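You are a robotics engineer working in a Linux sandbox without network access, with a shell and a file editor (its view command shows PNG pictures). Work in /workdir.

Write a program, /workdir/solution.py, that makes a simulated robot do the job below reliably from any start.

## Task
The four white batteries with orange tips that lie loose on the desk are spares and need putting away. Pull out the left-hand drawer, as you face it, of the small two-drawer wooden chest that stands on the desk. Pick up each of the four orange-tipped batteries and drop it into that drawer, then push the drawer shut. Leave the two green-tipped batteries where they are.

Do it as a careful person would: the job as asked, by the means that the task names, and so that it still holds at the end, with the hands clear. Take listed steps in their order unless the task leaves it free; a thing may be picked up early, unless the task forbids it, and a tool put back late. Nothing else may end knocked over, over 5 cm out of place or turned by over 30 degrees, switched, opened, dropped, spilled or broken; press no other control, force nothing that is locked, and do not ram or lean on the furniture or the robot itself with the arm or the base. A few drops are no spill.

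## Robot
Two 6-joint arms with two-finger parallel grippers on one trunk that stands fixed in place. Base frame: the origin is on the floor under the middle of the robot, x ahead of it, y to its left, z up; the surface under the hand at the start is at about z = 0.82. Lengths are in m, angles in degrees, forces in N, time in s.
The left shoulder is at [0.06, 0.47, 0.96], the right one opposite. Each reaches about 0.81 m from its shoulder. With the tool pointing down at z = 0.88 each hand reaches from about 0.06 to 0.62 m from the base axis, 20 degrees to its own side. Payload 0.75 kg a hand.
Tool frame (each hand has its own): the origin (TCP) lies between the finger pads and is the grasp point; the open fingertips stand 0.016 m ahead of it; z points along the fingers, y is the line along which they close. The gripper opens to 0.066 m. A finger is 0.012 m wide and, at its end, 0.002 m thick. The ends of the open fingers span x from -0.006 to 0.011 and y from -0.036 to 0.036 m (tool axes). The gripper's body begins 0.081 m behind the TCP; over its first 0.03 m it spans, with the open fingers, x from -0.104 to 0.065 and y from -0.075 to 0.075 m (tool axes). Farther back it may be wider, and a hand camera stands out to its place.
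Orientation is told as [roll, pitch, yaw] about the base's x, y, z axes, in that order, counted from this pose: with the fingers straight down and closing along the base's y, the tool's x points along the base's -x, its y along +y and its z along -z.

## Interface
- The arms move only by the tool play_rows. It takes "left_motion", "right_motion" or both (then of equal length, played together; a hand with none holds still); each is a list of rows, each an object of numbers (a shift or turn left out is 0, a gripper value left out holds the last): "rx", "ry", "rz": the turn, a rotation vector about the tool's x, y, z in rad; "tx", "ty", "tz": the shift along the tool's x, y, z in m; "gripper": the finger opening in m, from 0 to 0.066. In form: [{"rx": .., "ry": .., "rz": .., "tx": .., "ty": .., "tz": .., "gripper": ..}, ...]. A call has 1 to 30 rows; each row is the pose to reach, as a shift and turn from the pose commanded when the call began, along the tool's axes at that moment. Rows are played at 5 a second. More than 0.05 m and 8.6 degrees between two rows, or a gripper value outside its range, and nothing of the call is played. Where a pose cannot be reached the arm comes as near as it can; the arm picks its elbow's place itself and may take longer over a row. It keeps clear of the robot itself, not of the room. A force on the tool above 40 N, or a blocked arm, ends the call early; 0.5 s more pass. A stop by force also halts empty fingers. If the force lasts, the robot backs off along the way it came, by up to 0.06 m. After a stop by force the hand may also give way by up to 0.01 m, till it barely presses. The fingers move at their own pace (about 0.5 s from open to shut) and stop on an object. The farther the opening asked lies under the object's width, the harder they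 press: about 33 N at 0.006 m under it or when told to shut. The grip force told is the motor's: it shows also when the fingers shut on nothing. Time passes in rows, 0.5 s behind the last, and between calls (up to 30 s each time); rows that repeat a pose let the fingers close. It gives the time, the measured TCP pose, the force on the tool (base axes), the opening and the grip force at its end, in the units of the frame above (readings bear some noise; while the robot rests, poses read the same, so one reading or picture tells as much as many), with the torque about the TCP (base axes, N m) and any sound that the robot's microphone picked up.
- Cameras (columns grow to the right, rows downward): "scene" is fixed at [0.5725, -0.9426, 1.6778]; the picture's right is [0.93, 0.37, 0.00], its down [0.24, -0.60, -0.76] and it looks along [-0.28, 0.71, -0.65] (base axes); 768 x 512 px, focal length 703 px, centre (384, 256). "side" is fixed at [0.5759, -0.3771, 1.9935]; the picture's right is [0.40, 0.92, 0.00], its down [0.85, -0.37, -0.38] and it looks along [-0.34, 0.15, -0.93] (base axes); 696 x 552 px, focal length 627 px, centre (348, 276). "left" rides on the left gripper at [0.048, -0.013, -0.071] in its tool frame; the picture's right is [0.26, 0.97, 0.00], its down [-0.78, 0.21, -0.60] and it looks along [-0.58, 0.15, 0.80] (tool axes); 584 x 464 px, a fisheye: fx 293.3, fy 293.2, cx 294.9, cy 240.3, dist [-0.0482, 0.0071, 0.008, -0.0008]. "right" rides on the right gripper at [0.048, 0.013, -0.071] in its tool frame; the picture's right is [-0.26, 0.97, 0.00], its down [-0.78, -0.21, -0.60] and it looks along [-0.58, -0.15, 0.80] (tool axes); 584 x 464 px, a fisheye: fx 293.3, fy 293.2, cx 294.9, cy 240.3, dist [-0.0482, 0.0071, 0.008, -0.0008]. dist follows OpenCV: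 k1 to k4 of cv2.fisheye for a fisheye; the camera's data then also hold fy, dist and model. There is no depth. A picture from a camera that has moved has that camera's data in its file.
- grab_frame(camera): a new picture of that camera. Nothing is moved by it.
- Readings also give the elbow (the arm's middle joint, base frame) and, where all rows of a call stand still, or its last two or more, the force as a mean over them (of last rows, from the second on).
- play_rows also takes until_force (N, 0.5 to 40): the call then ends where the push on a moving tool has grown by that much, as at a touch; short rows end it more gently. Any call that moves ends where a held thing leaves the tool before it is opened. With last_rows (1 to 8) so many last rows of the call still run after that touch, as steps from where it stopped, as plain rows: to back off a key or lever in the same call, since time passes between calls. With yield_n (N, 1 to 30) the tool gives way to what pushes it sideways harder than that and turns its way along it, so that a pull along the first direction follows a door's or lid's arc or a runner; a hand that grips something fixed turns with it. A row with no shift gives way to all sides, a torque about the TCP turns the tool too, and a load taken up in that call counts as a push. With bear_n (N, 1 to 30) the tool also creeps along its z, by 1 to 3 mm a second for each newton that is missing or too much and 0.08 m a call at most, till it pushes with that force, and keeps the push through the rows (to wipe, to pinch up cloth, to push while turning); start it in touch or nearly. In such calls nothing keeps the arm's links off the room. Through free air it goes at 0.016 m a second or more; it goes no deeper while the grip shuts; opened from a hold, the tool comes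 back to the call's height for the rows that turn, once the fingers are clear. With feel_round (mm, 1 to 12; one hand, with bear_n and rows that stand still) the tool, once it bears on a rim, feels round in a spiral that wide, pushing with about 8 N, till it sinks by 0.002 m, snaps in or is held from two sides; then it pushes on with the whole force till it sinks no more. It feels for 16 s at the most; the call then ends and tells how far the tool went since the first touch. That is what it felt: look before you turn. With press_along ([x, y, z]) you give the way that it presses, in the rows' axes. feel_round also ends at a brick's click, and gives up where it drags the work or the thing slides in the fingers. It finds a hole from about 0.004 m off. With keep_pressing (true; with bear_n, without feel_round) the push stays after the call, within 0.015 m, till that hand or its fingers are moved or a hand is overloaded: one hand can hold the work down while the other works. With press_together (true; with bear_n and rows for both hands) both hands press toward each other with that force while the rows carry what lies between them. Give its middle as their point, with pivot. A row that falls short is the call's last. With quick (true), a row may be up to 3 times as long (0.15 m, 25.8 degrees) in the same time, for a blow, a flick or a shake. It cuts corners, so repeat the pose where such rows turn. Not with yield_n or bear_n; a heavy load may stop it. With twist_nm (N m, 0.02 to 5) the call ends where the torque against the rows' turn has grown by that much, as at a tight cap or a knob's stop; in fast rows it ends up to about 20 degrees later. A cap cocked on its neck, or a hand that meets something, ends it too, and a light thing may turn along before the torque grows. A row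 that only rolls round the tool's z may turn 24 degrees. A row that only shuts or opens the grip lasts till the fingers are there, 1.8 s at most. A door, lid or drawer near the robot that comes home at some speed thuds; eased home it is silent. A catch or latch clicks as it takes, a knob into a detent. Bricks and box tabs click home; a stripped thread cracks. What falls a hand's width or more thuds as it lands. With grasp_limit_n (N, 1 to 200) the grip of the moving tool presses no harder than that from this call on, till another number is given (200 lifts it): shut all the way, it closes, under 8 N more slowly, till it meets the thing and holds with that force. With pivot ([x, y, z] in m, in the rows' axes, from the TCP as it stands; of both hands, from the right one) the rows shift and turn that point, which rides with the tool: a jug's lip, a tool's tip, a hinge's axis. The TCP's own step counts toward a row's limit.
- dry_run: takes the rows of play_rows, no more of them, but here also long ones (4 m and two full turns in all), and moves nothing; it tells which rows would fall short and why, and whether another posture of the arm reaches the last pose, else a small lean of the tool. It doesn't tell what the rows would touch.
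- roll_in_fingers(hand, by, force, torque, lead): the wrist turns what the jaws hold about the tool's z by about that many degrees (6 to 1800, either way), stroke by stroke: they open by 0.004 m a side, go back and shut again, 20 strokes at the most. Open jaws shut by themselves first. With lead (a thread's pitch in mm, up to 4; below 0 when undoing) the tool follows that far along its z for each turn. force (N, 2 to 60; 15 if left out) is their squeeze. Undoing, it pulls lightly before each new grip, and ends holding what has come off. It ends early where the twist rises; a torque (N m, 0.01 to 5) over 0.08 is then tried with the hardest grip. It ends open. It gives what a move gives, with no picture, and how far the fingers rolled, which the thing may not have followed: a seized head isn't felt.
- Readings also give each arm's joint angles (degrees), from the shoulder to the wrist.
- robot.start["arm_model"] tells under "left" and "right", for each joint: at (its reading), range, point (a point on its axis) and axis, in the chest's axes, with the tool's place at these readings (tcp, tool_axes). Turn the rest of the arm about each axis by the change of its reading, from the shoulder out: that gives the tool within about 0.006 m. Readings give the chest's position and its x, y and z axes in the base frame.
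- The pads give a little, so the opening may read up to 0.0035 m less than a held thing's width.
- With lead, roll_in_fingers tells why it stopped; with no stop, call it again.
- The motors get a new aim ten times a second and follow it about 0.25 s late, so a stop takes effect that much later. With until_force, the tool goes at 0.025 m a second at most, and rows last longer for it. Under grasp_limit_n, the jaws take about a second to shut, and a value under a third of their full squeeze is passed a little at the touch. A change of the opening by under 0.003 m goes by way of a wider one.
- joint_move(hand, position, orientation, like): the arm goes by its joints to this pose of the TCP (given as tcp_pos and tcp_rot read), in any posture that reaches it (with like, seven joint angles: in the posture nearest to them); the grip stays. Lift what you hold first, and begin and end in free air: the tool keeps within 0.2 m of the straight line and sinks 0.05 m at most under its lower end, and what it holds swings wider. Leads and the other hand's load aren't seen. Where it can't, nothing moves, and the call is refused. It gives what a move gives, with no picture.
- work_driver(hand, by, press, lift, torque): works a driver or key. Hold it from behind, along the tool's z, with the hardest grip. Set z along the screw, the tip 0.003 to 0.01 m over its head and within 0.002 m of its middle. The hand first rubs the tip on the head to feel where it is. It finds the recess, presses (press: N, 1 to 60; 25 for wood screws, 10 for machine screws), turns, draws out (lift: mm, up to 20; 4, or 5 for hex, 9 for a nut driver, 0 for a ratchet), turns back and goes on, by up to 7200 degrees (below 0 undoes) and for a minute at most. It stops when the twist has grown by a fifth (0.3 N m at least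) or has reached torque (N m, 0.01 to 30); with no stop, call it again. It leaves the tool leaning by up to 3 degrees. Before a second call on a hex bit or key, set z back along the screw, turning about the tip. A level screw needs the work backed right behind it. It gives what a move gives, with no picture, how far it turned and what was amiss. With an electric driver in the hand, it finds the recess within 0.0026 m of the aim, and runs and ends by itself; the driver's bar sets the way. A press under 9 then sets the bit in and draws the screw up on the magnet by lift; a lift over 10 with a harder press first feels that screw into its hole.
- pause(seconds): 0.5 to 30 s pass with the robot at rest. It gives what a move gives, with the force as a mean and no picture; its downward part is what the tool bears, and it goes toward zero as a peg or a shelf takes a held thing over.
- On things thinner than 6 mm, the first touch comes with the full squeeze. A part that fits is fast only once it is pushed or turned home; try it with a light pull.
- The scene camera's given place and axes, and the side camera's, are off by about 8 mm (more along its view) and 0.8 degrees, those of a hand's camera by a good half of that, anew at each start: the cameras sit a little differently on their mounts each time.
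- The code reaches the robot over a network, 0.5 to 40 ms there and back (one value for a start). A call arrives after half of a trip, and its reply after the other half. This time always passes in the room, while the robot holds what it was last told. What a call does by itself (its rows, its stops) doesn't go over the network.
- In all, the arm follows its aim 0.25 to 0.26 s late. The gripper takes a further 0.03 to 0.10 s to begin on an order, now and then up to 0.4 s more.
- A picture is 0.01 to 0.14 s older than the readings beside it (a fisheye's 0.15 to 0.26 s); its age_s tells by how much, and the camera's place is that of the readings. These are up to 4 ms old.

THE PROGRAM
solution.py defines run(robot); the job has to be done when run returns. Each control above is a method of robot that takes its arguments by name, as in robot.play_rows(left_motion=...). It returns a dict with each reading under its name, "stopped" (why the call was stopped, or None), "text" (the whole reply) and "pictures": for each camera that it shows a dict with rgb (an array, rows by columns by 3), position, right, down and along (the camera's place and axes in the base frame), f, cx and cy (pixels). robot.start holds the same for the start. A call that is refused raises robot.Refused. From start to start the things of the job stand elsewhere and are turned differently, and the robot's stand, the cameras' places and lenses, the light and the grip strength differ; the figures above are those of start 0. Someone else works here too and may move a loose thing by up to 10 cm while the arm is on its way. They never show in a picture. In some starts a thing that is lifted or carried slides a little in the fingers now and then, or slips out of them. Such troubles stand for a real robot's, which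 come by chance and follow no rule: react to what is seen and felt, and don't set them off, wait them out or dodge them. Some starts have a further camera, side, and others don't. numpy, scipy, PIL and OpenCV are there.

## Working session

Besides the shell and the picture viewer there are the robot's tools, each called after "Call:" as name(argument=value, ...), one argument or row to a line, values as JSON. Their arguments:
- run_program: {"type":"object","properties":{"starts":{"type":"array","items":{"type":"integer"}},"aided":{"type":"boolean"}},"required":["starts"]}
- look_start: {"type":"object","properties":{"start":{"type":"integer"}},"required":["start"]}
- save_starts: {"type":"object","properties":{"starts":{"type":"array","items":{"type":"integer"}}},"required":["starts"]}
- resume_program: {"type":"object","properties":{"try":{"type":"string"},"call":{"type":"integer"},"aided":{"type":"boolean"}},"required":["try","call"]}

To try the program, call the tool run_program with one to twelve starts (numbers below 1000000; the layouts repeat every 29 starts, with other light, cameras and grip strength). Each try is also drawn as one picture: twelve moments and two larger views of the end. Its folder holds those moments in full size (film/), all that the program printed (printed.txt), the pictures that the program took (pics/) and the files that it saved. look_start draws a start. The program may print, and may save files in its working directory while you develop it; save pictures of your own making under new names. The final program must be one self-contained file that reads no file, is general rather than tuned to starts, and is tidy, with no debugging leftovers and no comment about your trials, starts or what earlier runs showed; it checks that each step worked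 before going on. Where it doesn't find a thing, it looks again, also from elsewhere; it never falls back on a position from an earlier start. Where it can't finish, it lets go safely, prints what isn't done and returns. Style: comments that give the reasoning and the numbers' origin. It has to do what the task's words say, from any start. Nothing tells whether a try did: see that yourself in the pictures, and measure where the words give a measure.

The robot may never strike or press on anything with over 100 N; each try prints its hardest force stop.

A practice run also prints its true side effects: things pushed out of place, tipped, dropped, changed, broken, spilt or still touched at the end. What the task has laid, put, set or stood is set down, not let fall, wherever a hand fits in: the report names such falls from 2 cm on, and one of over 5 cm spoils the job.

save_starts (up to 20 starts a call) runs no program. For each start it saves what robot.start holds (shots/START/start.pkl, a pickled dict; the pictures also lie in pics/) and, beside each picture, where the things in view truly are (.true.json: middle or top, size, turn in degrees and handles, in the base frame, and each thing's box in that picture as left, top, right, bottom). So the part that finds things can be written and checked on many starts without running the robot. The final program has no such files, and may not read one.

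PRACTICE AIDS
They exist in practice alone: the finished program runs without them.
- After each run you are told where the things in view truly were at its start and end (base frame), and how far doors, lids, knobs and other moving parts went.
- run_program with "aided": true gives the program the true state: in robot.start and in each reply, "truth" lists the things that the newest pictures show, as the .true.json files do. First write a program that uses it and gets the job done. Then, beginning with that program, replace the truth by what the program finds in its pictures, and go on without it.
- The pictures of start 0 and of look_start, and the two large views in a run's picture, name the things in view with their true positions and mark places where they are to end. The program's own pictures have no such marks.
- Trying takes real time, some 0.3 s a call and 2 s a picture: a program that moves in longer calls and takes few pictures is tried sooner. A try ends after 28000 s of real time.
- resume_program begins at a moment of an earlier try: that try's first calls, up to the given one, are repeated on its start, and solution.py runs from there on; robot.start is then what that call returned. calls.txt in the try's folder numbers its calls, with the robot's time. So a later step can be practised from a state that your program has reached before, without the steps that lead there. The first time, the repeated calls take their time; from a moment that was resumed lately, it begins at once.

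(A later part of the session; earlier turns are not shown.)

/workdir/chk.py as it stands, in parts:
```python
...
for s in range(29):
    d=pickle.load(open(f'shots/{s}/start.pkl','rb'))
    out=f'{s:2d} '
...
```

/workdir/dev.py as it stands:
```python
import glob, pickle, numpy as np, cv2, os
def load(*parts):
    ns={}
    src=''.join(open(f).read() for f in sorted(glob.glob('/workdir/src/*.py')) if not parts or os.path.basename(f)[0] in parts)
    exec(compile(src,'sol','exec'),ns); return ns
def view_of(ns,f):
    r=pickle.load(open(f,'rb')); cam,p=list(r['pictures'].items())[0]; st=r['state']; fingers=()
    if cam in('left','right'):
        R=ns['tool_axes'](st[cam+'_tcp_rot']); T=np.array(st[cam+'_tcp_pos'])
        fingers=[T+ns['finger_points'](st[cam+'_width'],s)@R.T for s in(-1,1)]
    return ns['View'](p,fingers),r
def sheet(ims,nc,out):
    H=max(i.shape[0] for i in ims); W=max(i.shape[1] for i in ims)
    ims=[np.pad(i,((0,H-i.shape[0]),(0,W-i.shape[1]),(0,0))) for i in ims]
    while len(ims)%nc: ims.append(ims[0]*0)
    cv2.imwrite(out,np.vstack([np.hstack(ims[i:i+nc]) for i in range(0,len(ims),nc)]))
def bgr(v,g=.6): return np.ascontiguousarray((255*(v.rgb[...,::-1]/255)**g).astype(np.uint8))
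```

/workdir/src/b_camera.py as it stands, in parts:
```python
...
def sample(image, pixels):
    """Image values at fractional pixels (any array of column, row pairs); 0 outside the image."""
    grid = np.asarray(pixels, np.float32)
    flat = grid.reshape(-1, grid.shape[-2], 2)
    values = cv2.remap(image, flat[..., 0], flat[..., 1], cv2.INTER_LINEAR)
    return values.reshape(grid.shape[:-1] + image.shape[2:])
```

View /workdir/tmp/m.png

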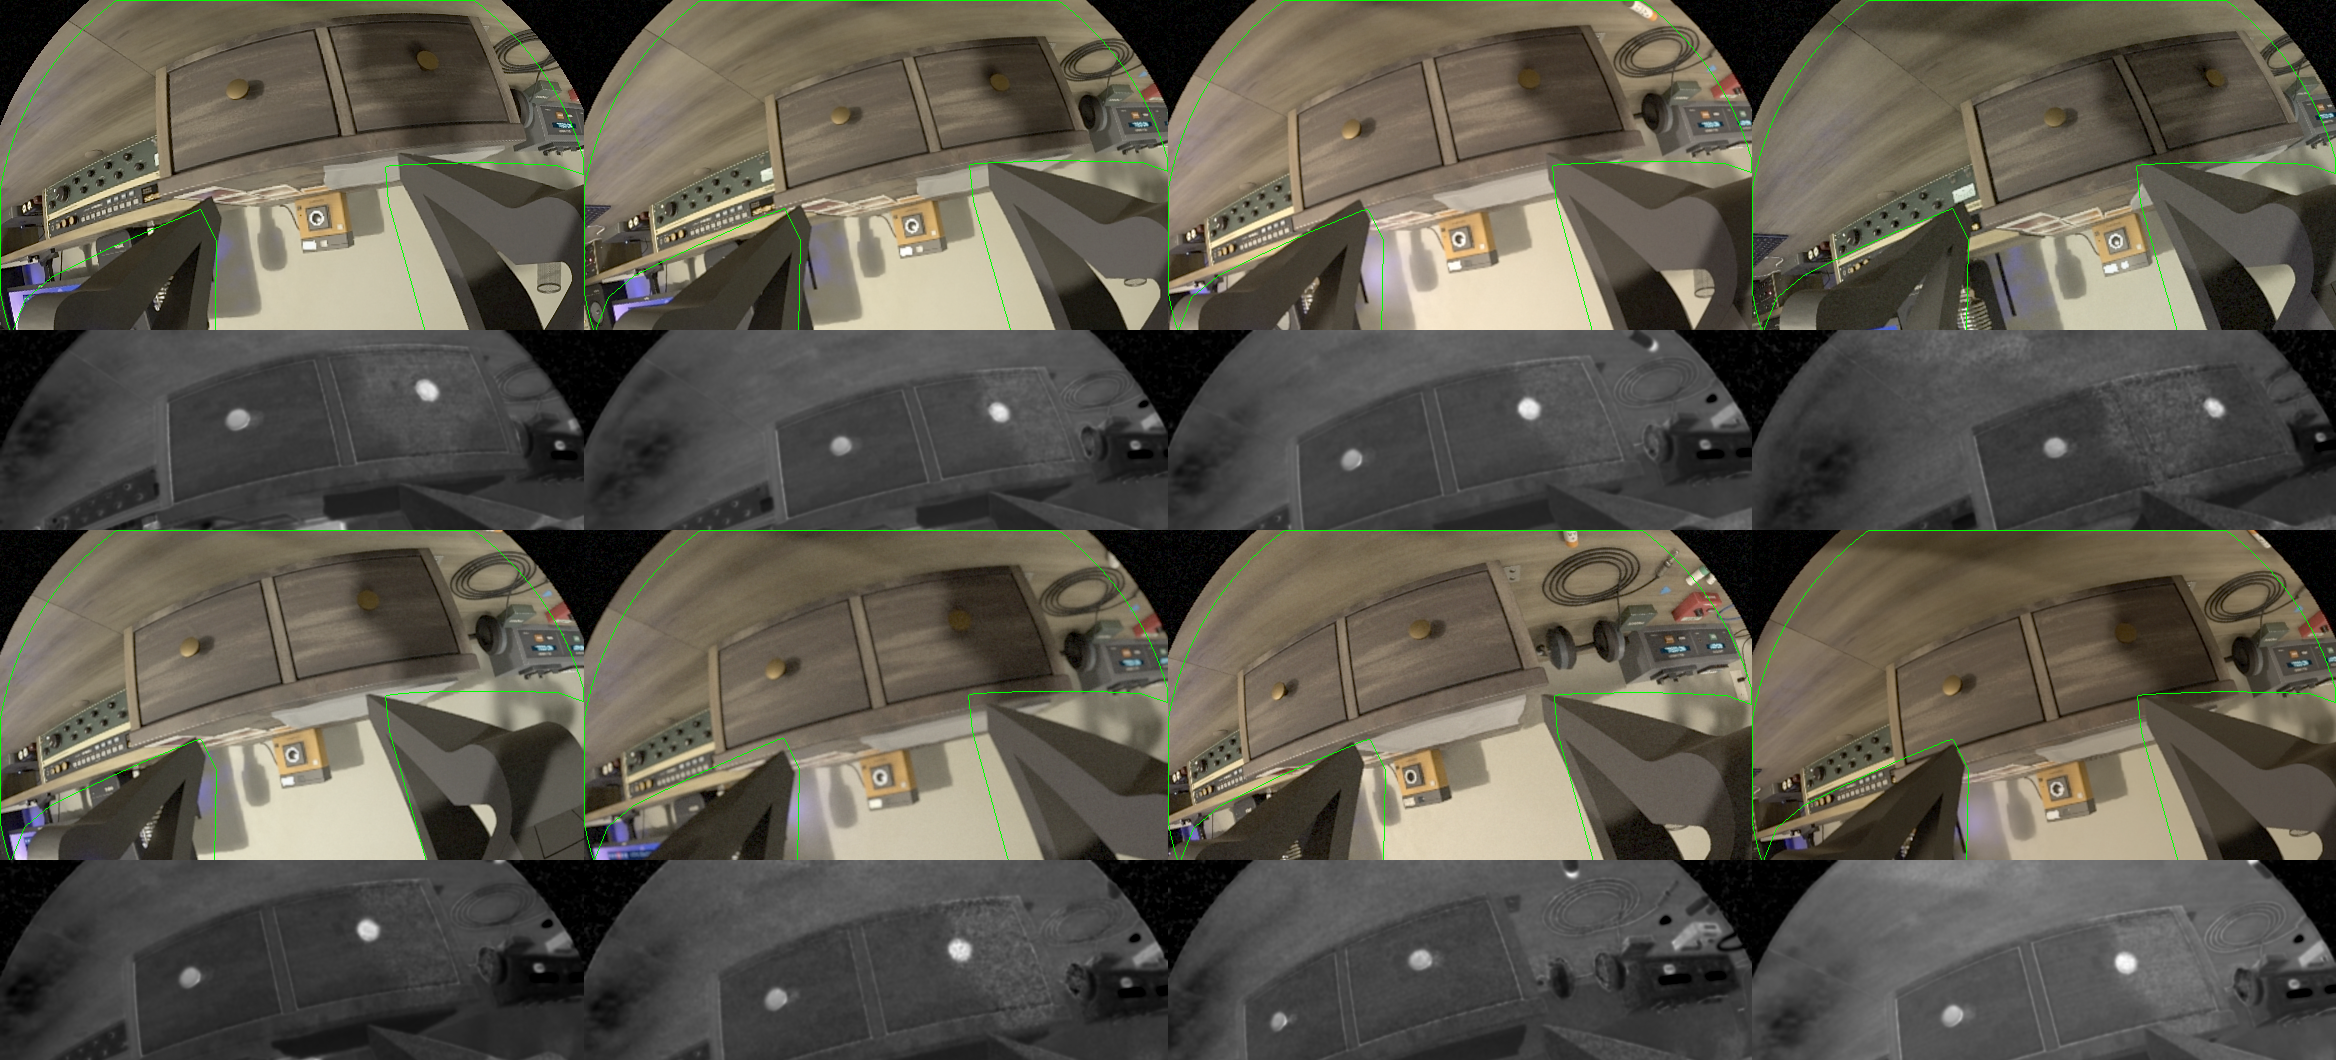

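```bash
cd /workdir && cat > src/c_chest.py <<'E'


def brass_spots(view):
    """Round spots that are yellower than all round them, strongest first, as (pixel, radius in pixels)."""
    logs = view.logs(1.2)
    yellow = (logs[..., 0] + logs[..., 1]) / 2 - logs[..., 2]
    radii = (5, 7, 10, 14, 19, 26)
    scores = []
    for radius in radii:
        ring = np.zeros((4 * radius + 1,) * 2, np.uint8)
        cv2.circle(ring, (2 * radius,) * 2, int(1.9 * radius), 1)
        around = cv2.dilate(cv2.GaussianBlur(yellow, (0, 0), 0.3 * radius), ring)
        scores.append(cv2.GaussianBlur(yellow, (0, 0), 0.5 * radius) - around)
    best, size = np.max(scores, axis=0) * view.valid, np.argmax(scores, axis=0)
    spots = []
    while best.max() > 0.1 and len(spots) < 10:
        row, column = np.unravel_index(best.argmax(), best.shape)
        radius = radii[size[row, column]]
        window = cv2.circle(np.zeros_like(view.valid), (int(column), int(row)), int(1.9 * radius), 1) > 0
        level = yellow[row, column] - 0.6 * (yellow[row, column] - np.percentile(yellow[window], 25))
        _, labels = cv2.connectedComponents((window & (yellow > level)).astype(np.uint8))
        rows, columns = np.nonzero(labels == labels[row, column])
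        spots.append((np.array([columns.mean(), rows.mean()]), np.sqrt(len(rows) / np.pi)))
        best[window] = 0
    return spots


def gap_pieces():
    """Middles and cross directions of 2 cm pieces of the dark gaps round the two drawer fronts."""
    pieces = []
    for y in (0, -DRAWER_PITCH):
        pieces += [([0, y + s, z], [0, 1, 0]) for s in (-0.085, 0.085) for z in np.linspace(0.848, 0.946, 5)]
        pieces += [([0, y + s, z], [0, 0, 1]) for s in np.linspace(-0.07, 0.07, 6) for z in (0.8335, 0.960)]
    middles, across = np.array(pieces, float).transpose(1, 0, 2)
    return middles - KNOB, across


def fit_front(view, knob, axes, spots):
    """Refine the left knob's place and the chest's axes, as this camera sees them, on the knobs and the gaps.

    Also gives the share of the visible gap pieces that lie where the fit has them.
    """
    middles, across = gap_pieces()
    along = np.cross(across, [1, 0, 0])
    light = view.logs(0.8).mean(axis=2)
    spot_rays = np.array([view.ray(pixel) for pixel, _ in spots])
    knobs = np.array([[0, 0, 0], [0, -DRAWER_PITCH, 0]])

    def on_plane(rays, depth, knob, axes):
        eye, rays = (view.place - knob) @ axes, rays @ axes
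        return eye + rays * ((depth - eye[0]) / np.maximum(rays[:, 0], 1e-3))[:, None]

    for search in (10, 6, 3, 3):
        steps = np.arange(-search - 4, search + 5)
        grid = (middles[:, None, None] + 0.001 * steps[:, None, None] * across[:, None, None]
                + np.linspace(-0.01, 0.01, 11)[:, None] * along[:, None, None])
        pixels = view.pixels(knob + grid @ axes.T)
        seen = sample(view.valid, pixels).min(axis=(1, 2)) > 0
        profile = sample(light, pixels).mean(axis=2)
        depth = np.minimum(profile[:, :-8], profile[:, 8:]) - profile[:, 4:-4]
        shift = 0.001 * (depth.argmax(axis=1) - search)
        found = seen & (depth.max(axis=1) > 0.06)
        gap_rays = (knob + (middles + shift[:, None] * across) @ axes.T - view.place)[found]
        apart = np.linalg.norm(on_plane(spot_rays, 0, knob, axes) - knobs[:, None], axis=2)
        matched = apart.min(axis=1) < 0.025
        knob_rays = spot_rays[apart.argmin(axis=1)[matched]]

        def misfit(change):
            new = knob + change[:3], Rotation.from_rotvec(change[3:]).as_matrix() @ axes
            gaps = ((on_plane(gap_rays, -KNOB[0], *new) - middles[found]) * across[found]).sum(axis=1)
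            heads = (on_plane(knob_rays, 0, *new) - knobs[matched])[:, 1:].ravel()
            return np.r_[gaps / 0.001, heads / 0.001, new[1][:2, 2] / 0.07, change / 0.2]

        change = least_squares(misfit, np.zeros(6), loss="soft_l1", x_scale=0.01).x
        knob, axes = knob + change[:3], Rotation.from_rotvec(change[3:]).as_matrix() @ axes
    share = (found & (abs(shift) < 0.0021)).sum() / max(seen.sum(), 12) if matched[0] else 0
    return knob, axes, share


def chest_in(view):
    """The left knob and the chest's axes from a view that shows both knobs, or None."""
    spots = brass_spots(view)
    best = (None, None, 0.5)
    for (left, left_size), (right, right_size) in itertools.permutations(spots, 2):
        rays = np.array([view.ray(left), view.ray(right)])
        if rays[:, 2].max() > -0.05:
            continue
        # Both knobs are equally high, which gives their directions' lengths but for a common scale.
        rays /= -rays[:, 2:]
        rays *= DRAWER_PITCH / np.linalg.norm(rays[0] - rays[1])
        side = (rays[0] - rays[1]) / DRAWER_PITCH
        axes = np.array([np.cross(side, UP), side, UP]).T
        ranges = np.linalg.norm(rays, axis=1)
        sizes = np.array([left_size, right_size]) * ranges / view.lens["f"] / KNOB_RADIUS
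        level = abs(view.place[2] + rays[0, 2] - KNOB[2]) < 0.02 + 0.12 * ranges[0]
        if level and rays[0] @ axes[:, 0] > 0.03 and sizes.min() > 0.55 and sizes.max() < 1.6:
            best = max(best, fit_front(view, view.place + rays[0], axes, spots), key=lambda fit: fit[2])
    return None if best[0] is None else best
E
cat > t2.py <<'E'
from dev import *
import time,json
from scipy.spatial.transform import Rotation as Rot
ns=load('a','b','c'); ims=[]
def truthK(s):
    t=json.load(open(glob.glob(f'shots/{s}/pics/*scene.true.json')[0])); t=t if isinstance(t,list) else t.get('things',t)
    return np.array([x for x in t if x['name']=='battery drawer'][0]['handles'][0])
for s in (1,2,6,7,11,14,24,28):
  K=truthK(s)
  for nm in('000_high_right','001_survey_right','002_near_right','008_pre_right','009_grip_right','003_vert_right','006_survey_left'):
    f=f'runs/008_start{s}/{nm}.pkl'
    if not os.path.exists(f): continue
    v,r=view_of(ns,f); t=time.time()
    res=ns['chest_in'](v); tag='pair'
    sp=ns['brass_spots'](v)
    if res is None and sp:
        tag='track'
        d=(K-v.place); rays=np.array([v.ray(p) for p,_ in sp]); ray=rays[(rays@d).argmax()]
        res=ns['fit_front'](v,v.place+ray*np.linalg.norm(d),np.eye(3),sp)
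    if res is None: print(s,nm,'none'); continue
    k,A,sh=res
    cam=A.T@(v.place-k)+K
    h=nm.split('_')[-1]; T=np.array(r['state'][h+'_tcp_pos']); tt=A.T@(T-k)+K
    print(s,nm[4:].ljust(13),tag.ljust(5),len(sp),'share %.2f'%sh,'knob err',np.round((k-K)*1e3),'rot',np.round(Rot.from_matrix(A).as_rotvec(degrees=True),1),'tcp read-true',np.round((T-tt)*1e3),'%.1fs'%(time.time()-t))
E
python t2.py
```

```text
1 high_right    track 10 share 0.25 knob err [  26. -177.   43.] rot [2.7 1.3 3.6] tcp read-true [  27. -198.   51.] 0.2s
1 survey_right  track 10 share 0.20 knob err [  47. -159.  124.] rot [ -4.    0.1 -11.2] tcp read-true [  50. -117.  124.] 0.2s
1 near_right    track 10 share 0.19 knob err [ 25. -43.  56.] rot [ 1.1 -1.1 -3.6] tcp read-true [ 26. -35.  54.] 0.2s
1 pre_right     track 10 share 0.19 knob err [ 17. -12.  18.] rot [-1.2 -0.4 -0.3] tcp read-true [ 17. -12.  17.] 0.2s
1 grip_right    track 10 share 0.40 knob err [13. -4. -0.] rot [ 1.5  0.3 -8.9] tcp read-true [14. -0. -0.] 0.2s
1 vert_right    track 10 share 0.25 knob err [-44. -22. -20.] rot [ 0.1 -0.  -2.8] tcp read-true [-43. -18. -20.] 0.2s
1 survey_left   track 10 share 0.10 knob err [44. 57. 67.] rot [3.3 2.8 2.4] tcp read-true [42. 46. 82.] 0.2s
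2 high_right    track 10 share 0.11 knob err [  12. -187.    9.] rot [-7.6 -3.6 -1.7] tcp read-true [  -0. -152.  -11.] 0.2s
2 survey_right  track 10 share 0.41 knob err [  67. -172.  125.] rot [ 0.1 -1.4 -5.2] tcp read-true [  70. -146.  118.] 0.2s
2 near_right    track 10 share 0.35 knob err [ 14. -39.  57.] rot [ 1.8 10.1  1. ] tcp read-true [ 14. -41.  79.] 0.2s
2 pre_right     track 10 share 0.30 knob err [  2. -12.  20.] rot [-1.1  0.6  2. ] tcp read-true [  1. -13.  20.] 0.2s
2 grip_right    track 10 share 0.75 knob err [-6. -0.  1.] rot [4.3 4.2 3.6] tcp read-true [-6. -1.  1.] 0.2s
2 vert_right    track 10 share 0.24 knob err [-34. -25. -38.] rot [-0.9 -6.5 -3.6] tcp read-true [-49. -18. -48.] 0.2s
2 survey_left   track 10 share 0.25 knob err [87. 36. 57.] rot [-1.4  2.4 -1.1] tcp read-true [92. 42. 65.] 0.2s
6 high_right    track 10 share 0.04 knob err [  16. -127.   46.] rot [ 0.  -0.   0.6] tcp read-true [  15. -130.   46.] 0.2s
6 survey_right  track 10 share 0.42 knob err [-10. -98. 126.] rot [ -6.6   0.4 -27.8] tcp read-true [-16. -21. 129.] 0.2s
6 near_right    track 10 share 0.48 knob err [ 29. -42.  55.] rot [-1.1  3.7 -5.5] tcp read-true [ 31. -29.  64.] 0.2s
6 pre_right     track 10 share 0.25 knob err [  4. -11.  20.] rot [ 3.   1.1 -0.5] tcp read-true [  4. -11.  22.] 0.2s
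6 grip_right    track 10 share 1.00 knob err [-1. -2. -3.] rot [ 0.1 -0.4 -1.9] tcp read-true [-1. -2. -3.] 0.2s
6 vert_right    track 10 share 0.13 knob err [-32. -26. -40.] rot [ 0. -0. -0.] tcp read-true [-32. -26. -40.] 0.2s
6 survey_left   track 10 share 0.14 knob err [25. 64. 61.] rot [-4.   1.   8.5] tcp read-true [12. 42. 57.] 0.2s
7 high_right    track 10 share 0.18 knob err [  94. -232.  -17.] rot [-2.  -1.  -8.2] tcp read-true [  95. -185.  -23.] 0.2s
7 survey_right  track 10 share 0.19 knob err [  69. -219.  128.] rot [  0.5 -14.2  -1.9] tcp read-true [  62. -211.   70.] 0.2s
7 near_right    track 10 share 0.14 knob err [  6. -40.  60.] rot [ 0.   0.  -0.4] tcp read-true [  6. -39.  60.] 0.2s
7 pre_right     track 10 share 0.45 knob err [-10.  -7.  22.] rot [2.1 0.8 9.4] tcp read-true [-11. -11.  23.] 0.2s
7 grip_right    track 10 share 0.80 knob err [ 0.  4. -1.] rot [-3.8  0.   1.5] tcp read-true [ 0.  4. -1.] 0.2s
7 vert_right    track 10 share 0.05 knob err [-35. -24. -39.] rot [ 0.  -0.  -9.2] tcp read-true [-32.  -9. -39.] 0.2s
7 survey_left   track 10 share 0.17 knob err [62. 48. 68.] rot [ 1.6  0.  -0.7] tcp read-true [63. 49. 71.] 0.2s
11 high_right    track 10 share 0.10 knob err [ -11. -110.   78.] rot [-0.   0.   0.1] tcp read-true [ -11. -110.   78.] 0.2s
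11 survey_right  track 10 share 0.41 knob err [  45. -117.  127.] rot [ 0.1 -0.  -9.9] tcp read-true [ 48. -79. 127.] 0.2s
11 near_right    track 10 share 0.42 knob err [ 36. -45.  52.] rot [-0.3 12.2 -9.8] tcp read-true [ 38. -21.  82.] 0.2s
11 pre_right     track 10 share 0.30 knob err [ 4. -5. 19.] rot [-2.7 -0.9 -0.3] tcp read-true [ 4. -5. 19.] 0.2s
11 grip_right    track 10 share 0.94 knob err [ 3. -2. -3.] rot [ 1.1  4.3 -2.8] tcp read-true [ 4. -2. -2.] 0.2s
11 vert_right    track 10 share 0.17 knob err [  8. -35. -95.] rot [ 0.5 -0.4 23.9] tcp read-true [-21. -87. -95.] 0.2s
11 survey_left   track 10 share 0.17 knob err [21. 67. 74.] rot [ 0.8  0.  10.4] tcp read-true [ 3. 35. 75.] 0.2s
14 high_right    track 10 share 0.07 knob err [  90. -141.  -16.] rot [ 0.  -0.  -5.5] tcp read-true [  94. -116.  -16.] 0.2s
14 survey_right  track 10 share 0.38 knob err [  68. -111.  128.] rot [ -5.5   0.2 -26.9] tcp read-true [ 60.  -1. 130.] 0.2s
14 near_right    track 10 share 0.14 knob err [ -8. -40.  59.] rot [-0.8  1.4  9.3] tcp read-true [-11. -55.  61.] 0.2s
14 pre_right     track 10 share 0.11 knob err [ 13. -13.  17.] rot [-9.2 -1.1 -0.7] tcp read-true [ 13. -11.  15.] 0.2s
14 grip_right    track 10 share 1.00 knob err [-9.  5.  8.] rot [ 0.9 -3.8  0.7] tcp read-true [-8.  5.  8.] 0.2s
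14 vert_right    track 10 share 0.25 knob err [-52. -20. -12.] rot [-0.1 -0.  10.3] tcp read-true [-57. -33. -13.] 0.2s
14 survey_left   track 10 share 0.26 knob err [119.  25.  44.] rot [-1.  -3.9  1.3] tcp read-true [110.  21.  23.] 0.2s
24 high_right    track 10 share 0.19 knob err [ -7. -12.  72.] rot [3.8 1.9 7.9] tcp read-true [ -9. -44.  81.] 0.2s
24 survey_right  track 10 share 0.21 knob err [ 71. -22. 132.] rot [-0.5 -0.  -3.3] tcp read-true [ 73.  -8. 132.] 0.2s
24 near_right    track 10 share 0.27 knob err [  9. -35.  64.] rot [ 1.  14.8  9.6] tcp read-true [  4. -53.  92.] 0.2s
24 vert_right    track 10 share 0.21 knob err [-40. -30. -39.] rot [-0.1  0.   9.8] tcp read-true [-46. -44. -39.] 0.2s
28 high_right    track 10 share 0.14 knob err [  58. -132.   15.] rot [-2.6 -0.1  1.8] tcp read-true [  56. -130.   12.] 0.2s
28 survey_right  track 10 share 0.30 knob err [  12. -105.  125.] rot [ -6.7  11.  -28.7] tcp read-true [  2. -16. 161.] 0.2s
28 near_right    track 10 share 0.18 knob err [  4. -40.  59.] rot [ 3.  10.2 -0.6] tcp read-true [  4. -39.  78.] 0.2s
28 pre_right     track 10 share 0.60 knob err [-8. -8. 20.] rot [-2.7  3.6  0.6] tcp read-true [-8. -8. 22.] 0.2s
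28 grip_right    track 10 share 0.71 knob err [1. 4. 4.] rot [ 1.1 -3.1  1.2] tcp read-true [1. 4. 4.] 0.2s
28 vert_right    track 10 share 0.08 knob err [-44. -24. -22.] rot [ 0.  0. -0.] tcp read-true [-44. -24. -22.] 0.2s
28 survey_left   track 10 share 0.12 knob err [12. 71. 83.] rot [-1.3  0.1 -8.3] tcp read-true [22. 98. 82.] 0.2ssol:175: RuntimeWarning: divide by zero encountered in scalar divide
sol:176: RuntimeWarning: invalid value encountered in subtract
```

```bash
cd /workdir && sed -i 's/int(1.9 \* radius), 1) > 0/int(1.9 * radius), 1, -1) > 0/' src/c_chest.py && python t2.py | cut -c1-120
```

```text
1 high_right    track 5 share 0.61 knob err [  -9. -161.   -7.] rot [ 3.5 -0.3 -1.6] tcp read-true [  -9. -171.   -6.] 0
1 survey_right  pair  6 share 1.00 knob err [-13.  14.  -6.] rot [ 3.7  1.1 -0.1] tcp read-true [-11.   6. -12.] 0.1s
1 near_right    pair  8 share 0.85 knob err [-12.  17. -13.] rot [ 1.8 -0.4 -4.2] tcp read-true [-15.  21. -15.] 0.2s
1 pre_right     track 3 share 0.85 knob err [ -8.   5. -10.] rot [5.2 3.3 0.6] tcp read-true [-5.  1. -9.] 0.1s
1 grip_right    track 3 share 1.00 knob err [-9.  5. -7.] rot [ 4.4  2.2 -0.8] tcp read-true [-9.  4. -8.] 0.1s
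1 vert_right    track 3 share 0.90 knob err [-17.   9.  -1.] rot [ 3.7  2.4 -0.8] tcp read-true [-13.   4.   3.] 0.1s
1 survey_left   track 6 share 0.95 knob err [ 9.  3. -6.] rot [-3.6  2.2  2.2] tcp read-true [ 9.  5. -8.] 0.1s
2 high_right    track 5 share 0.66 knob err [  -4. -144.   -6.] rot [2.2 0.  1.8] tcp read-true [  -5. -160.   -5.] 0.1s
2 survey_right  pair  6 share 1.00 knob err [-10.  15.  -6.] rot [ 1.3 -0.8  1.8] tcp read-true [ -7.   6. -12.] 0.1s
2 near_right    pair  7 share 1.00 knob err [  1.  19. -16.] rot [1.6 2.7 0.5] tcp read-true [  5.  15. -12.] 0.2s
2 pre_right     pair  5 share 1.00 knob err [  2.   3. -15.] rot [1.7 2.4 0.1] tcp read-true [  4.   2. -13.] 0.1s
2 grip_right    track 2 share 0.75 knob err [-4.  2. -1.] rot [3.4 4.5 2.6] tcp read-true [-4.  1. -1.] 0.1s
2 vert_right    track 4 share 1.00 knob err [-15.  15.  -6.] rot [ 2.4  4.2 -0.7] tcp read-true [-7. 12.  2.] 0.2s
2 survey_left   track 6 share 0.81 knob err [  2. -22.  -0.] rot [-0.7  1.7  0.5] tcp read-true [  4. -22.   3.] 0.1s
6 high_right    track 5 share 0.11 knob err [-70. 127.   8.] rot [-6.4 -0.8 -5.1] tcp read-true [-93. 158.  32.] 0.1s
6 survey_right  pair  7 share 1.00 knob err [ 1. -2. -1.] rot [ 0.9 -1.5  0. ] tcp read-true [-3. -4. -7.] 0.1s
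6 near_right    pair  8 share 1.00 knob err [  4.  -1. -10.] rot [ 0.7  0.6 -0.7] tcp read-true [ 4. -1. -9.] 0.2s
6 pre_right     pair  4 share 1.00 knob err [  4.  -8. -12.] rot [ 0.3  0.5 -0.8] tcp read-true [  5.  -8. -12.] 0.2s
6 grip_right    pair  3 share 0.78 knob err [ 9.  4. -7.] rot [ 0.4  3.2 -1.8] tcp read-true [ 9.  4. -6.] 0.1s
6 vert_right    track 4 share 0.94 knob err [-14.  -5.  -3.] rot [-0.6  1.7 -1.6] tcp read-true [-11.  -0.   0.] 0.2s
6 survey_left   track 6 share 0.85 knob err [ 32.  13. -17.] rot [ 3.5 -2.1  0.4] tcp read-true [ 26.   3. -16.] 0.2s
7 high_right    track 7 share 0.07 knob err [-60. 133. -27.] rot [-1.1  0.3 -1.2] tcp read-true [-65. 140. -21.] 0.1s
7 survey_right  pair  4 share 0.95 knob err [15.  7.  8.] rot [-3.2 -5.5  2.9] tcp read-true [12.  5.  1.] 0.1s
7 near_right    pair  6 share 1.00 knob err [15. 18.  3.] rot [-3.  -3.2  3. ] tcp read-true [13. 16. -2.] 0.2s
7 pre_right     pair  4 share 0.61 knob err [-9.  7.  4.] rot [-0.9 -2.  10.5] tcp read-true [-9.  2.  3.] 0.1s
7 grip_right    track 3 share 0.52 knob err [13.  8.  3.] rot [-1.1  4.8  2.6] tcp read-true [13.  7.  4.] 0.1s
7 vert_right    track 3 share 0.95 knob err [ 4.  1. -4.] rot [-3.  -1.8  2.3] tcp read-true [ 1.  2. -9.] 0.2s
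7 survey_left   track 9 share 0.96 knob err [ -5. -17.   5.] rot [ 1.8 -3.7 -4. ] tcp read-true [ -2. -10.   0.] 0.2s
11 high_right    track 5 share 0.08 knob err [-81. 130.  -1.] rot [ 2.7 -6.7 18.5] tcp read-true [-49.  83. -22.] 0.1s
11 survey_right  pair  7 share 1.00 knob err [-3. -1. -7.] rot [1.8 1.  0. ] tcp read-true [-1. -6. -7.] 0.1s
11 near_right    pair  7 share 1.00 knob err [  5.   1. -14.] rot [ 2.   1.8 -0.7] tcp read-true [  7.  -0. -12.] 0.2s
11 pre_right     pair  5 share 1.00 knob err [  7.  -7. -13.] rot [ 2.   1.6 -0.7] tcp read-true [  8.  -8. -12.] 0.2s
11 grip_right    track 3 share 0.78 knob err [  2. -10.  -3.] rot [3.6 3.6 1.5] tcp read-true [  2. -10.  -2.] 0.1s
11 vert_right    track 4 share 0.88 knob err [-10.   0. -10.] rot [ 1.5  2.2 -2.4] tcp read-true [-5.  2. -6.] 0.2s
11 survey_left   track 8 share 0.87 knob err [ -3. -33.  23.] rot [-1.1  3.4  6.6] tcp read-true [-19. -48.  28.] 0.2s
14 high_right    pair  6 share 0.87 knob err [ 7. -2.  5.] rot [-1.   0.1 -0.8] tcp read-true [6. 4. 6.] 0.1s
14 survey_right  pair  7 share 0.95 knob err [ 0.  6. 17.] rot [ 0.9 -2.7 -0. ] tcp read-true [-5.  4.  8.] 0.1s
14 near_right    pair  9 share 1.00 knob err [2. 9. 6.] rot [ 0.6 -0.5 -0.6] tcp read-true [ 1. 10.  5.] 0.2s
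14 pre_right     pair  4 share 1.00 knob err [1. 4. 3.] rot [ 0.3 -0.4 -0.2] tcp read-true [1. 4. 3.] 0.1s
14 grip_right    track 3 share 1.00 knob err [-4.  5. 10.] rot [1.1 1.7 1. ] tcp read-true [-5.  5. 10.] 0.1s
14 vert_right    track 4 share 0.88 knob err [-5. -6.  6.] rot [-2.4  2.1 -2.5] tcp read-true [-2.  4. 11.] 0.2s
14 survey_left   track 6 share 0.96 knob err [  4.  11. -27.] rot [-2.   4.5  1.1] tcp read-true [ 12.  13. -18.] 0.1s
24 high_right    pair  6 share 0.89 knob err [-8.  1. -1.] rot [ 0.2 -1.2  0.5] tcp read-true [-12.  -1.  -4.] 0.1s
24 survey_right  pair  8 share 1.00 knob err [  0. -18.  -3.] rot [-0.1 -1.7 -1.3] tcp read-true [ -3. -14.  -8.] 0.1s
24 near_right    pair  8 share 1.00 knob err [  6. -25. -15.] rot [-0.1  1.8 -2.1] tcp read-true [  9. -21. -11.] 0.2s
24 vert_right    track 3 share 1.00 knob err [-14.  -7.  -4.] rot [ 0.2  3.6 -1.9] tcp read-true [-7. -3.  4.] 0.1s
28 high_right    pair  8 share 0.90 knob err [ 14. -14.   0.] rot [-3.3 -0.5  1.1] tcp read-true [13. -5.  3.] 0.2s
28 survey_right  pair  6 share 1.00 knob err [13.  2. 20.] rot [-1.3 -4.7  1. ] tcp read-true [6. 1. 7.] 0.1s
28 near_right    pair  6 share 1.00 knob err [12.  6.  8.] rot [-1.9 -2.3  1. ] tcp read-true [10.  6.  4.] 0.2s
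28 pre_right     pair  4 share 0.59 knob err [-19.   4.  16.] rot [ 1.6  0.1 10.6] tcp read-true [-18.   0.  16.] 0.1s
28 grip_right    track 3 share 0.84 knob err [3. 4. 9.] rot [-1.5  0.3  2.5] tcp read-true [3. 4. 9.] 0.1s
28 vert_right    track 4 share 0.94 knob err [  1. -10.   3.] rot [-4.1  0.7  0.3] tcp read-true [ 2. -4.  4.] 0.2s
28 survey_left   track 9 share 0.93 knob err [ -6. -31.  25.] rot [-1.8 -1.7  4.2] tcp read-true [-23. -38.  14.] 0.2s
```

```bash
cd /workdir && cat > t1.py <<'E'
from dev import *
ns=load('a','b'); ims=[]
for s in (2,6,7,11,14,28):
  for nm in ('013_over180_right','011_over0_right'):
    v,r=view_of(ns,f'runs/008_start{s}/{nm}.pkl')
    im=bgr(v)
    L=v.logs(1.2); y=(L[...,0]+L[...,1])/2-L[...,2]
    Y=cv2.cvtColor(np.clip(y*200,0,255).astype(np.uint8),cv2.COLOR_GRAY2BGR)
    ims.append(cv2.resize(np.vstack([im[:300],Y[:280]]),None,fx=.75,fy=.75,interpolation=cv2.INTER_AREA))
sheet(ims,4,'tmp/m.png')
E
python t1.py
```

```text
(no output)
```

View /workdir/tmp/m.png

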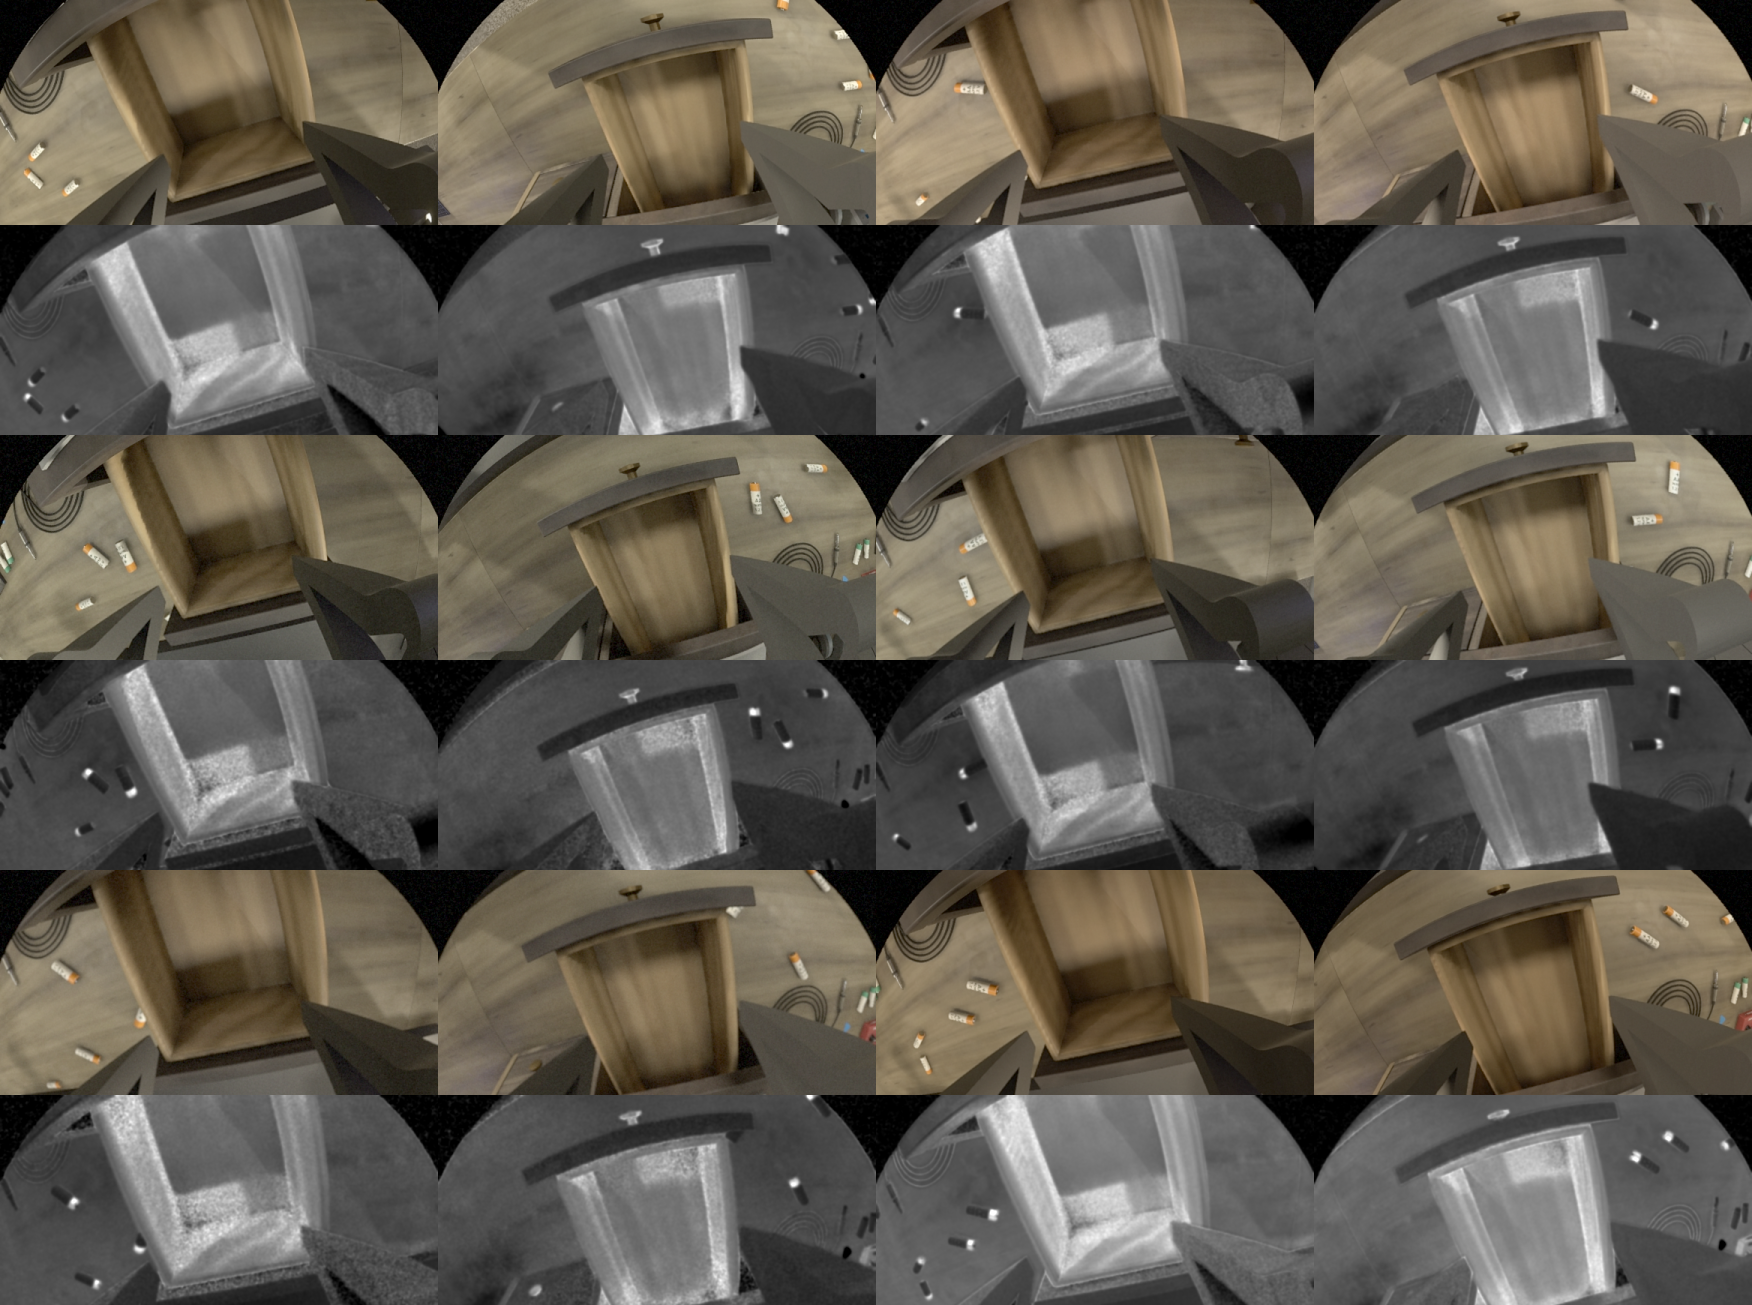

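```bash
cd /workdir && cat > t1.py <<'E'
from dev import *
ns=load('a','b')
# static edges: minimum-ish of gradient over many pictures of one start
out=[]
for s in (2,14):
    G=[]
    for f in sorted(glob.glob(f'runs/008_start{s}/*_right.pkl')):
        if 'grip' in f: continue
        v,r=view_of(ns,f); L=v.logs(1.0)
        g=np.sqrt((cv2.Sobel(L,cv2.CV_32F,1,0)**2+cv2.Sobel(L,cv2.CV_32F,0,1)**2).sum(2))/8
        G.append(np.minimum(g,0.15))
    g=np.mean(G,0); im=cv2.cvtColor(np.clip(g/0.15*255,0,255).astype(np.uint8),cv2.COLOR_GRAY2BGR)
    st=r['state']; R=ns['tool_axes'](st['right_tcp_rot']); T=np.array(st['right_tcp_pos'])
    im=cv2.resize(im,None,fx=1.7,fy=1.7)
    for sd in(-1,1):
        for p in v.pixels(T+ns['finger_points'](st['right_width'],sd)@R.T): cv2.circle(im,tuple(np.round((p+.5)*1.7).astype(int)),2,(0,0,255),-1)
    out.append(im[200:720])
    print(R.T@(v.place-T))
sheet(out,2,'tmp/m.png')
E
python t1.py
```

```text
[ 0.04812031  0.01296997 -0.07041893]
[ 0.04815736  0.01268851 -0.07057705]
```

View /workdir/tmp/m.png

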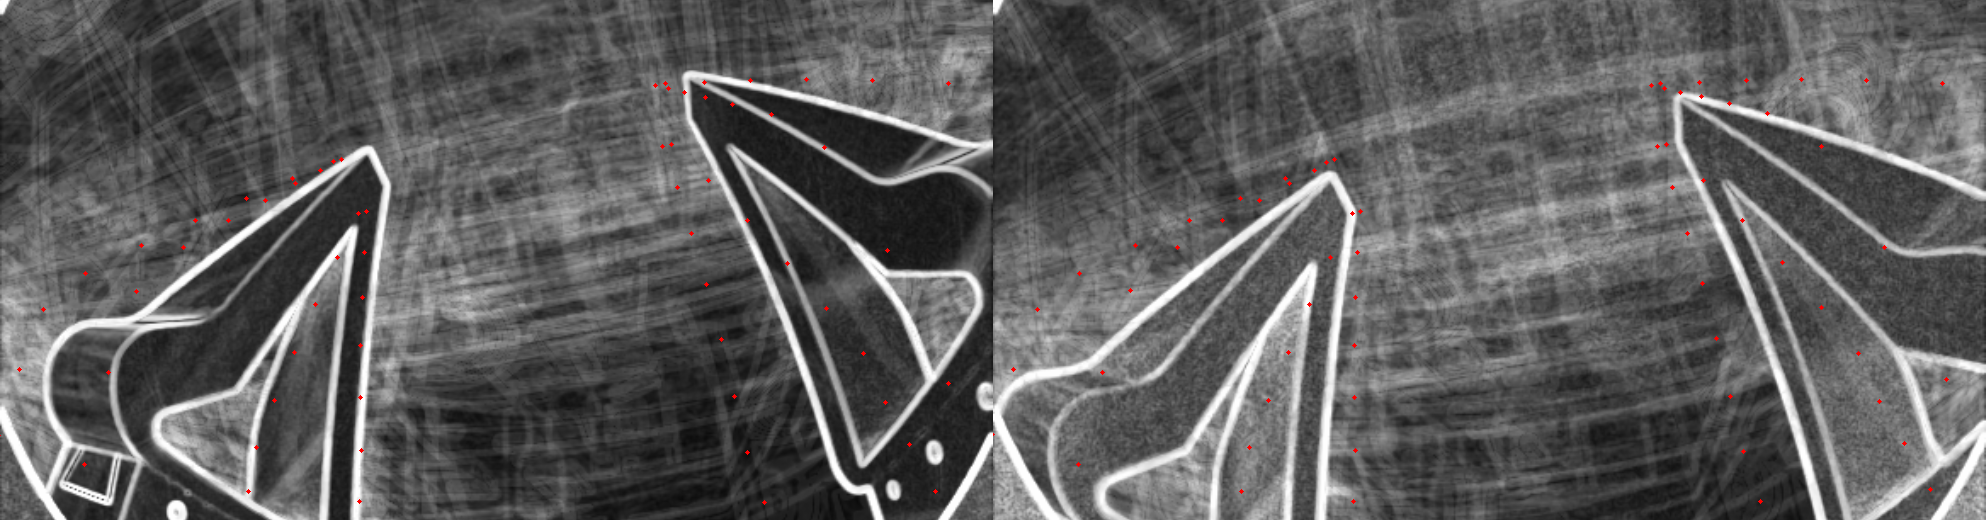

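```bash
cd /workdir && cat > t3.py <<'E'
from dev import *
import itertools,time
from scipy.optimize import minimize
ns=load('a','b'); sample=ns['sample']
def grad(v):
    L=v.logs(1.2); g=np.sqrt((cv2.Sobel(L,cv2.CV_32F,1,0)**2+cv2.Sobel(L,cv2.CV_32F,0,1)**2).sum(2))/8
    return np.tanh(g/0.12).astype(np.float32)
D=[]
for s in range(29):
    st=pickle.load(open(f'shots/{s}/start.pkl','rb'))
    for h in('left','right'):
        v=ns['View'](st['pictures'][h]); R=ns['tool_axes'](st[h+'_tcp_rot']); T=np.array(st[h+'_tcp_pos'])
        D.append((s,h,v,R,T,grad(v)))
def outline(p):
    xa,ya,xb,xc,yc,xd=p; P=[]
    for sd in(-1,1):
        c=np.array([[xc,yc,-.02],[xa,ya,.016],[xb,.033,.016],[xd,.033,-.04]])*[1,sd,1]
        for a,b,n in zip(c[:-1],c[1:],(12,5,14)): P+=list(np.linspace(a,b,n))
    return np.array(P)
def score(d,P,S):
    s,h,v,R,T,g=d; return sample(g,v.pixels(T+(P-S[:,None])@R.T)).mean(1)
G=np.array(list(itertools.product(range(-7,8),repeat=3)))
def find(d,P):
    S=G*.0015; sc=score(d,P,S); S=S[sc.argmax()]+G*.00025; sc=score(d,P,S); return S[sc.argmax()],sc.max()
p=np.array([.006,.035,-.005,.017,.046,-.027])
for it in range(6):
    F=[find(d,outline(p)) for d in D]; S=np.array([f[0] for f in F]); sc=np.array([f[1] for f in F]); good=sc>np.percentile(sc,30)
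    print(it,np.round(p*1e3,1),'mean',np.round(S[good].mean(0)*1e3,1),'sd',np.round(S[good].std(0)*1e3,1),'score',np.round(np.percentile(sc,[0,10,50,90]),2))
    m=S[good].mean(0); p[[0,2,3,5]]-=m[0]; S[:,0]-=m[0]
    def cost(q): 
        P=outline(q*1e-3); return -np.mean([score(d,P,x+G[[0]]*0)[0] for d,x,g in zip(D,S,good) if g])
    p=minimize(cost,p*1e3,method='Nelder-Mead',options=dict(initial_simplex=np.vstack([p*1e3,p*1e3+np.eye(6)*2]),maxfev=300)).x*1e-3
print(np.round(p*1e3,1))
for h in('left','right'): print(h,np.round(np.mean([x for d,x in zip(D,S) if d[1]==h],0)*1e3,1))
ims=[]
for i in np.argsort(sc)[[0,1,2,3,5,10,30,50]]:
    s,h,v,R,T,g=D[i]; im=bgr(v); x=find(D[i],outline(p))[0]
    for q in v.pixels(T+(outline(p)-x)@R.T): cv2.circle(im,tuple(np.round(q).astype(int)),1,(0,0,255),-1)
    cv2.putText(im,f'{s}{h} {sc[i]:.2f} {np.round(x*1e3)}',(60,130),0,.6,(0,255,255),1); ims.append(im[110:400,40:540])
sheet(ims,4,'tmp/m.png')
E
time python t3.py
```

```text
0 [  6.  35.  -5.  17.  46. -27.] mean [ 1.2  0.2 -1.8] sd [4.7 3.7 5.2] score [0.5  0.55 0.64 0.7 ]
1 [  5.7  34.8  -6.   14.4  47.2 -28.1] mean [-1.3 -0.  -1.2] sd [4.  3.7 5.4] score [0.52 0.56 0.7  0.76]
2 [  7.2  34.7  -4.7  15.6  47.1 -26.7] mean [-0.7  0.1 -0.5] sd [3.7 3.6 5.1] score [0.52 0.57 0.71 0.76]
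3 [  8.   34.3  -3.8  16.3  47.2 -26.1] mean [-0.4  0.   0.4] sd [3.6 3.1 5.8] score [0.53 0.56 0.71 0.76]
4 [  8.4  34.1  -3.3  16.6  47.2 -25.9] mean [-0.  -0.1  0.3] sd [3.6 3.1 5.1] score [0.53 0.56 0.71 0.76]
5 [  8.4  33.9  -3.1  16.7  47.1 -25.8] mean [ 0.1  0.  -0. ] sd [3.6 3.1 5.2] score [0.52 0.57 0.71 0.77]
[  8.3  33.7  -2.6  16.5  47.1 -26. ]
left [-0.3 -0.1  0.5]
right [-0.3  0.1  2.1]
real	0m17.270s
user	0m14.416s
sys	0m3.173s
```

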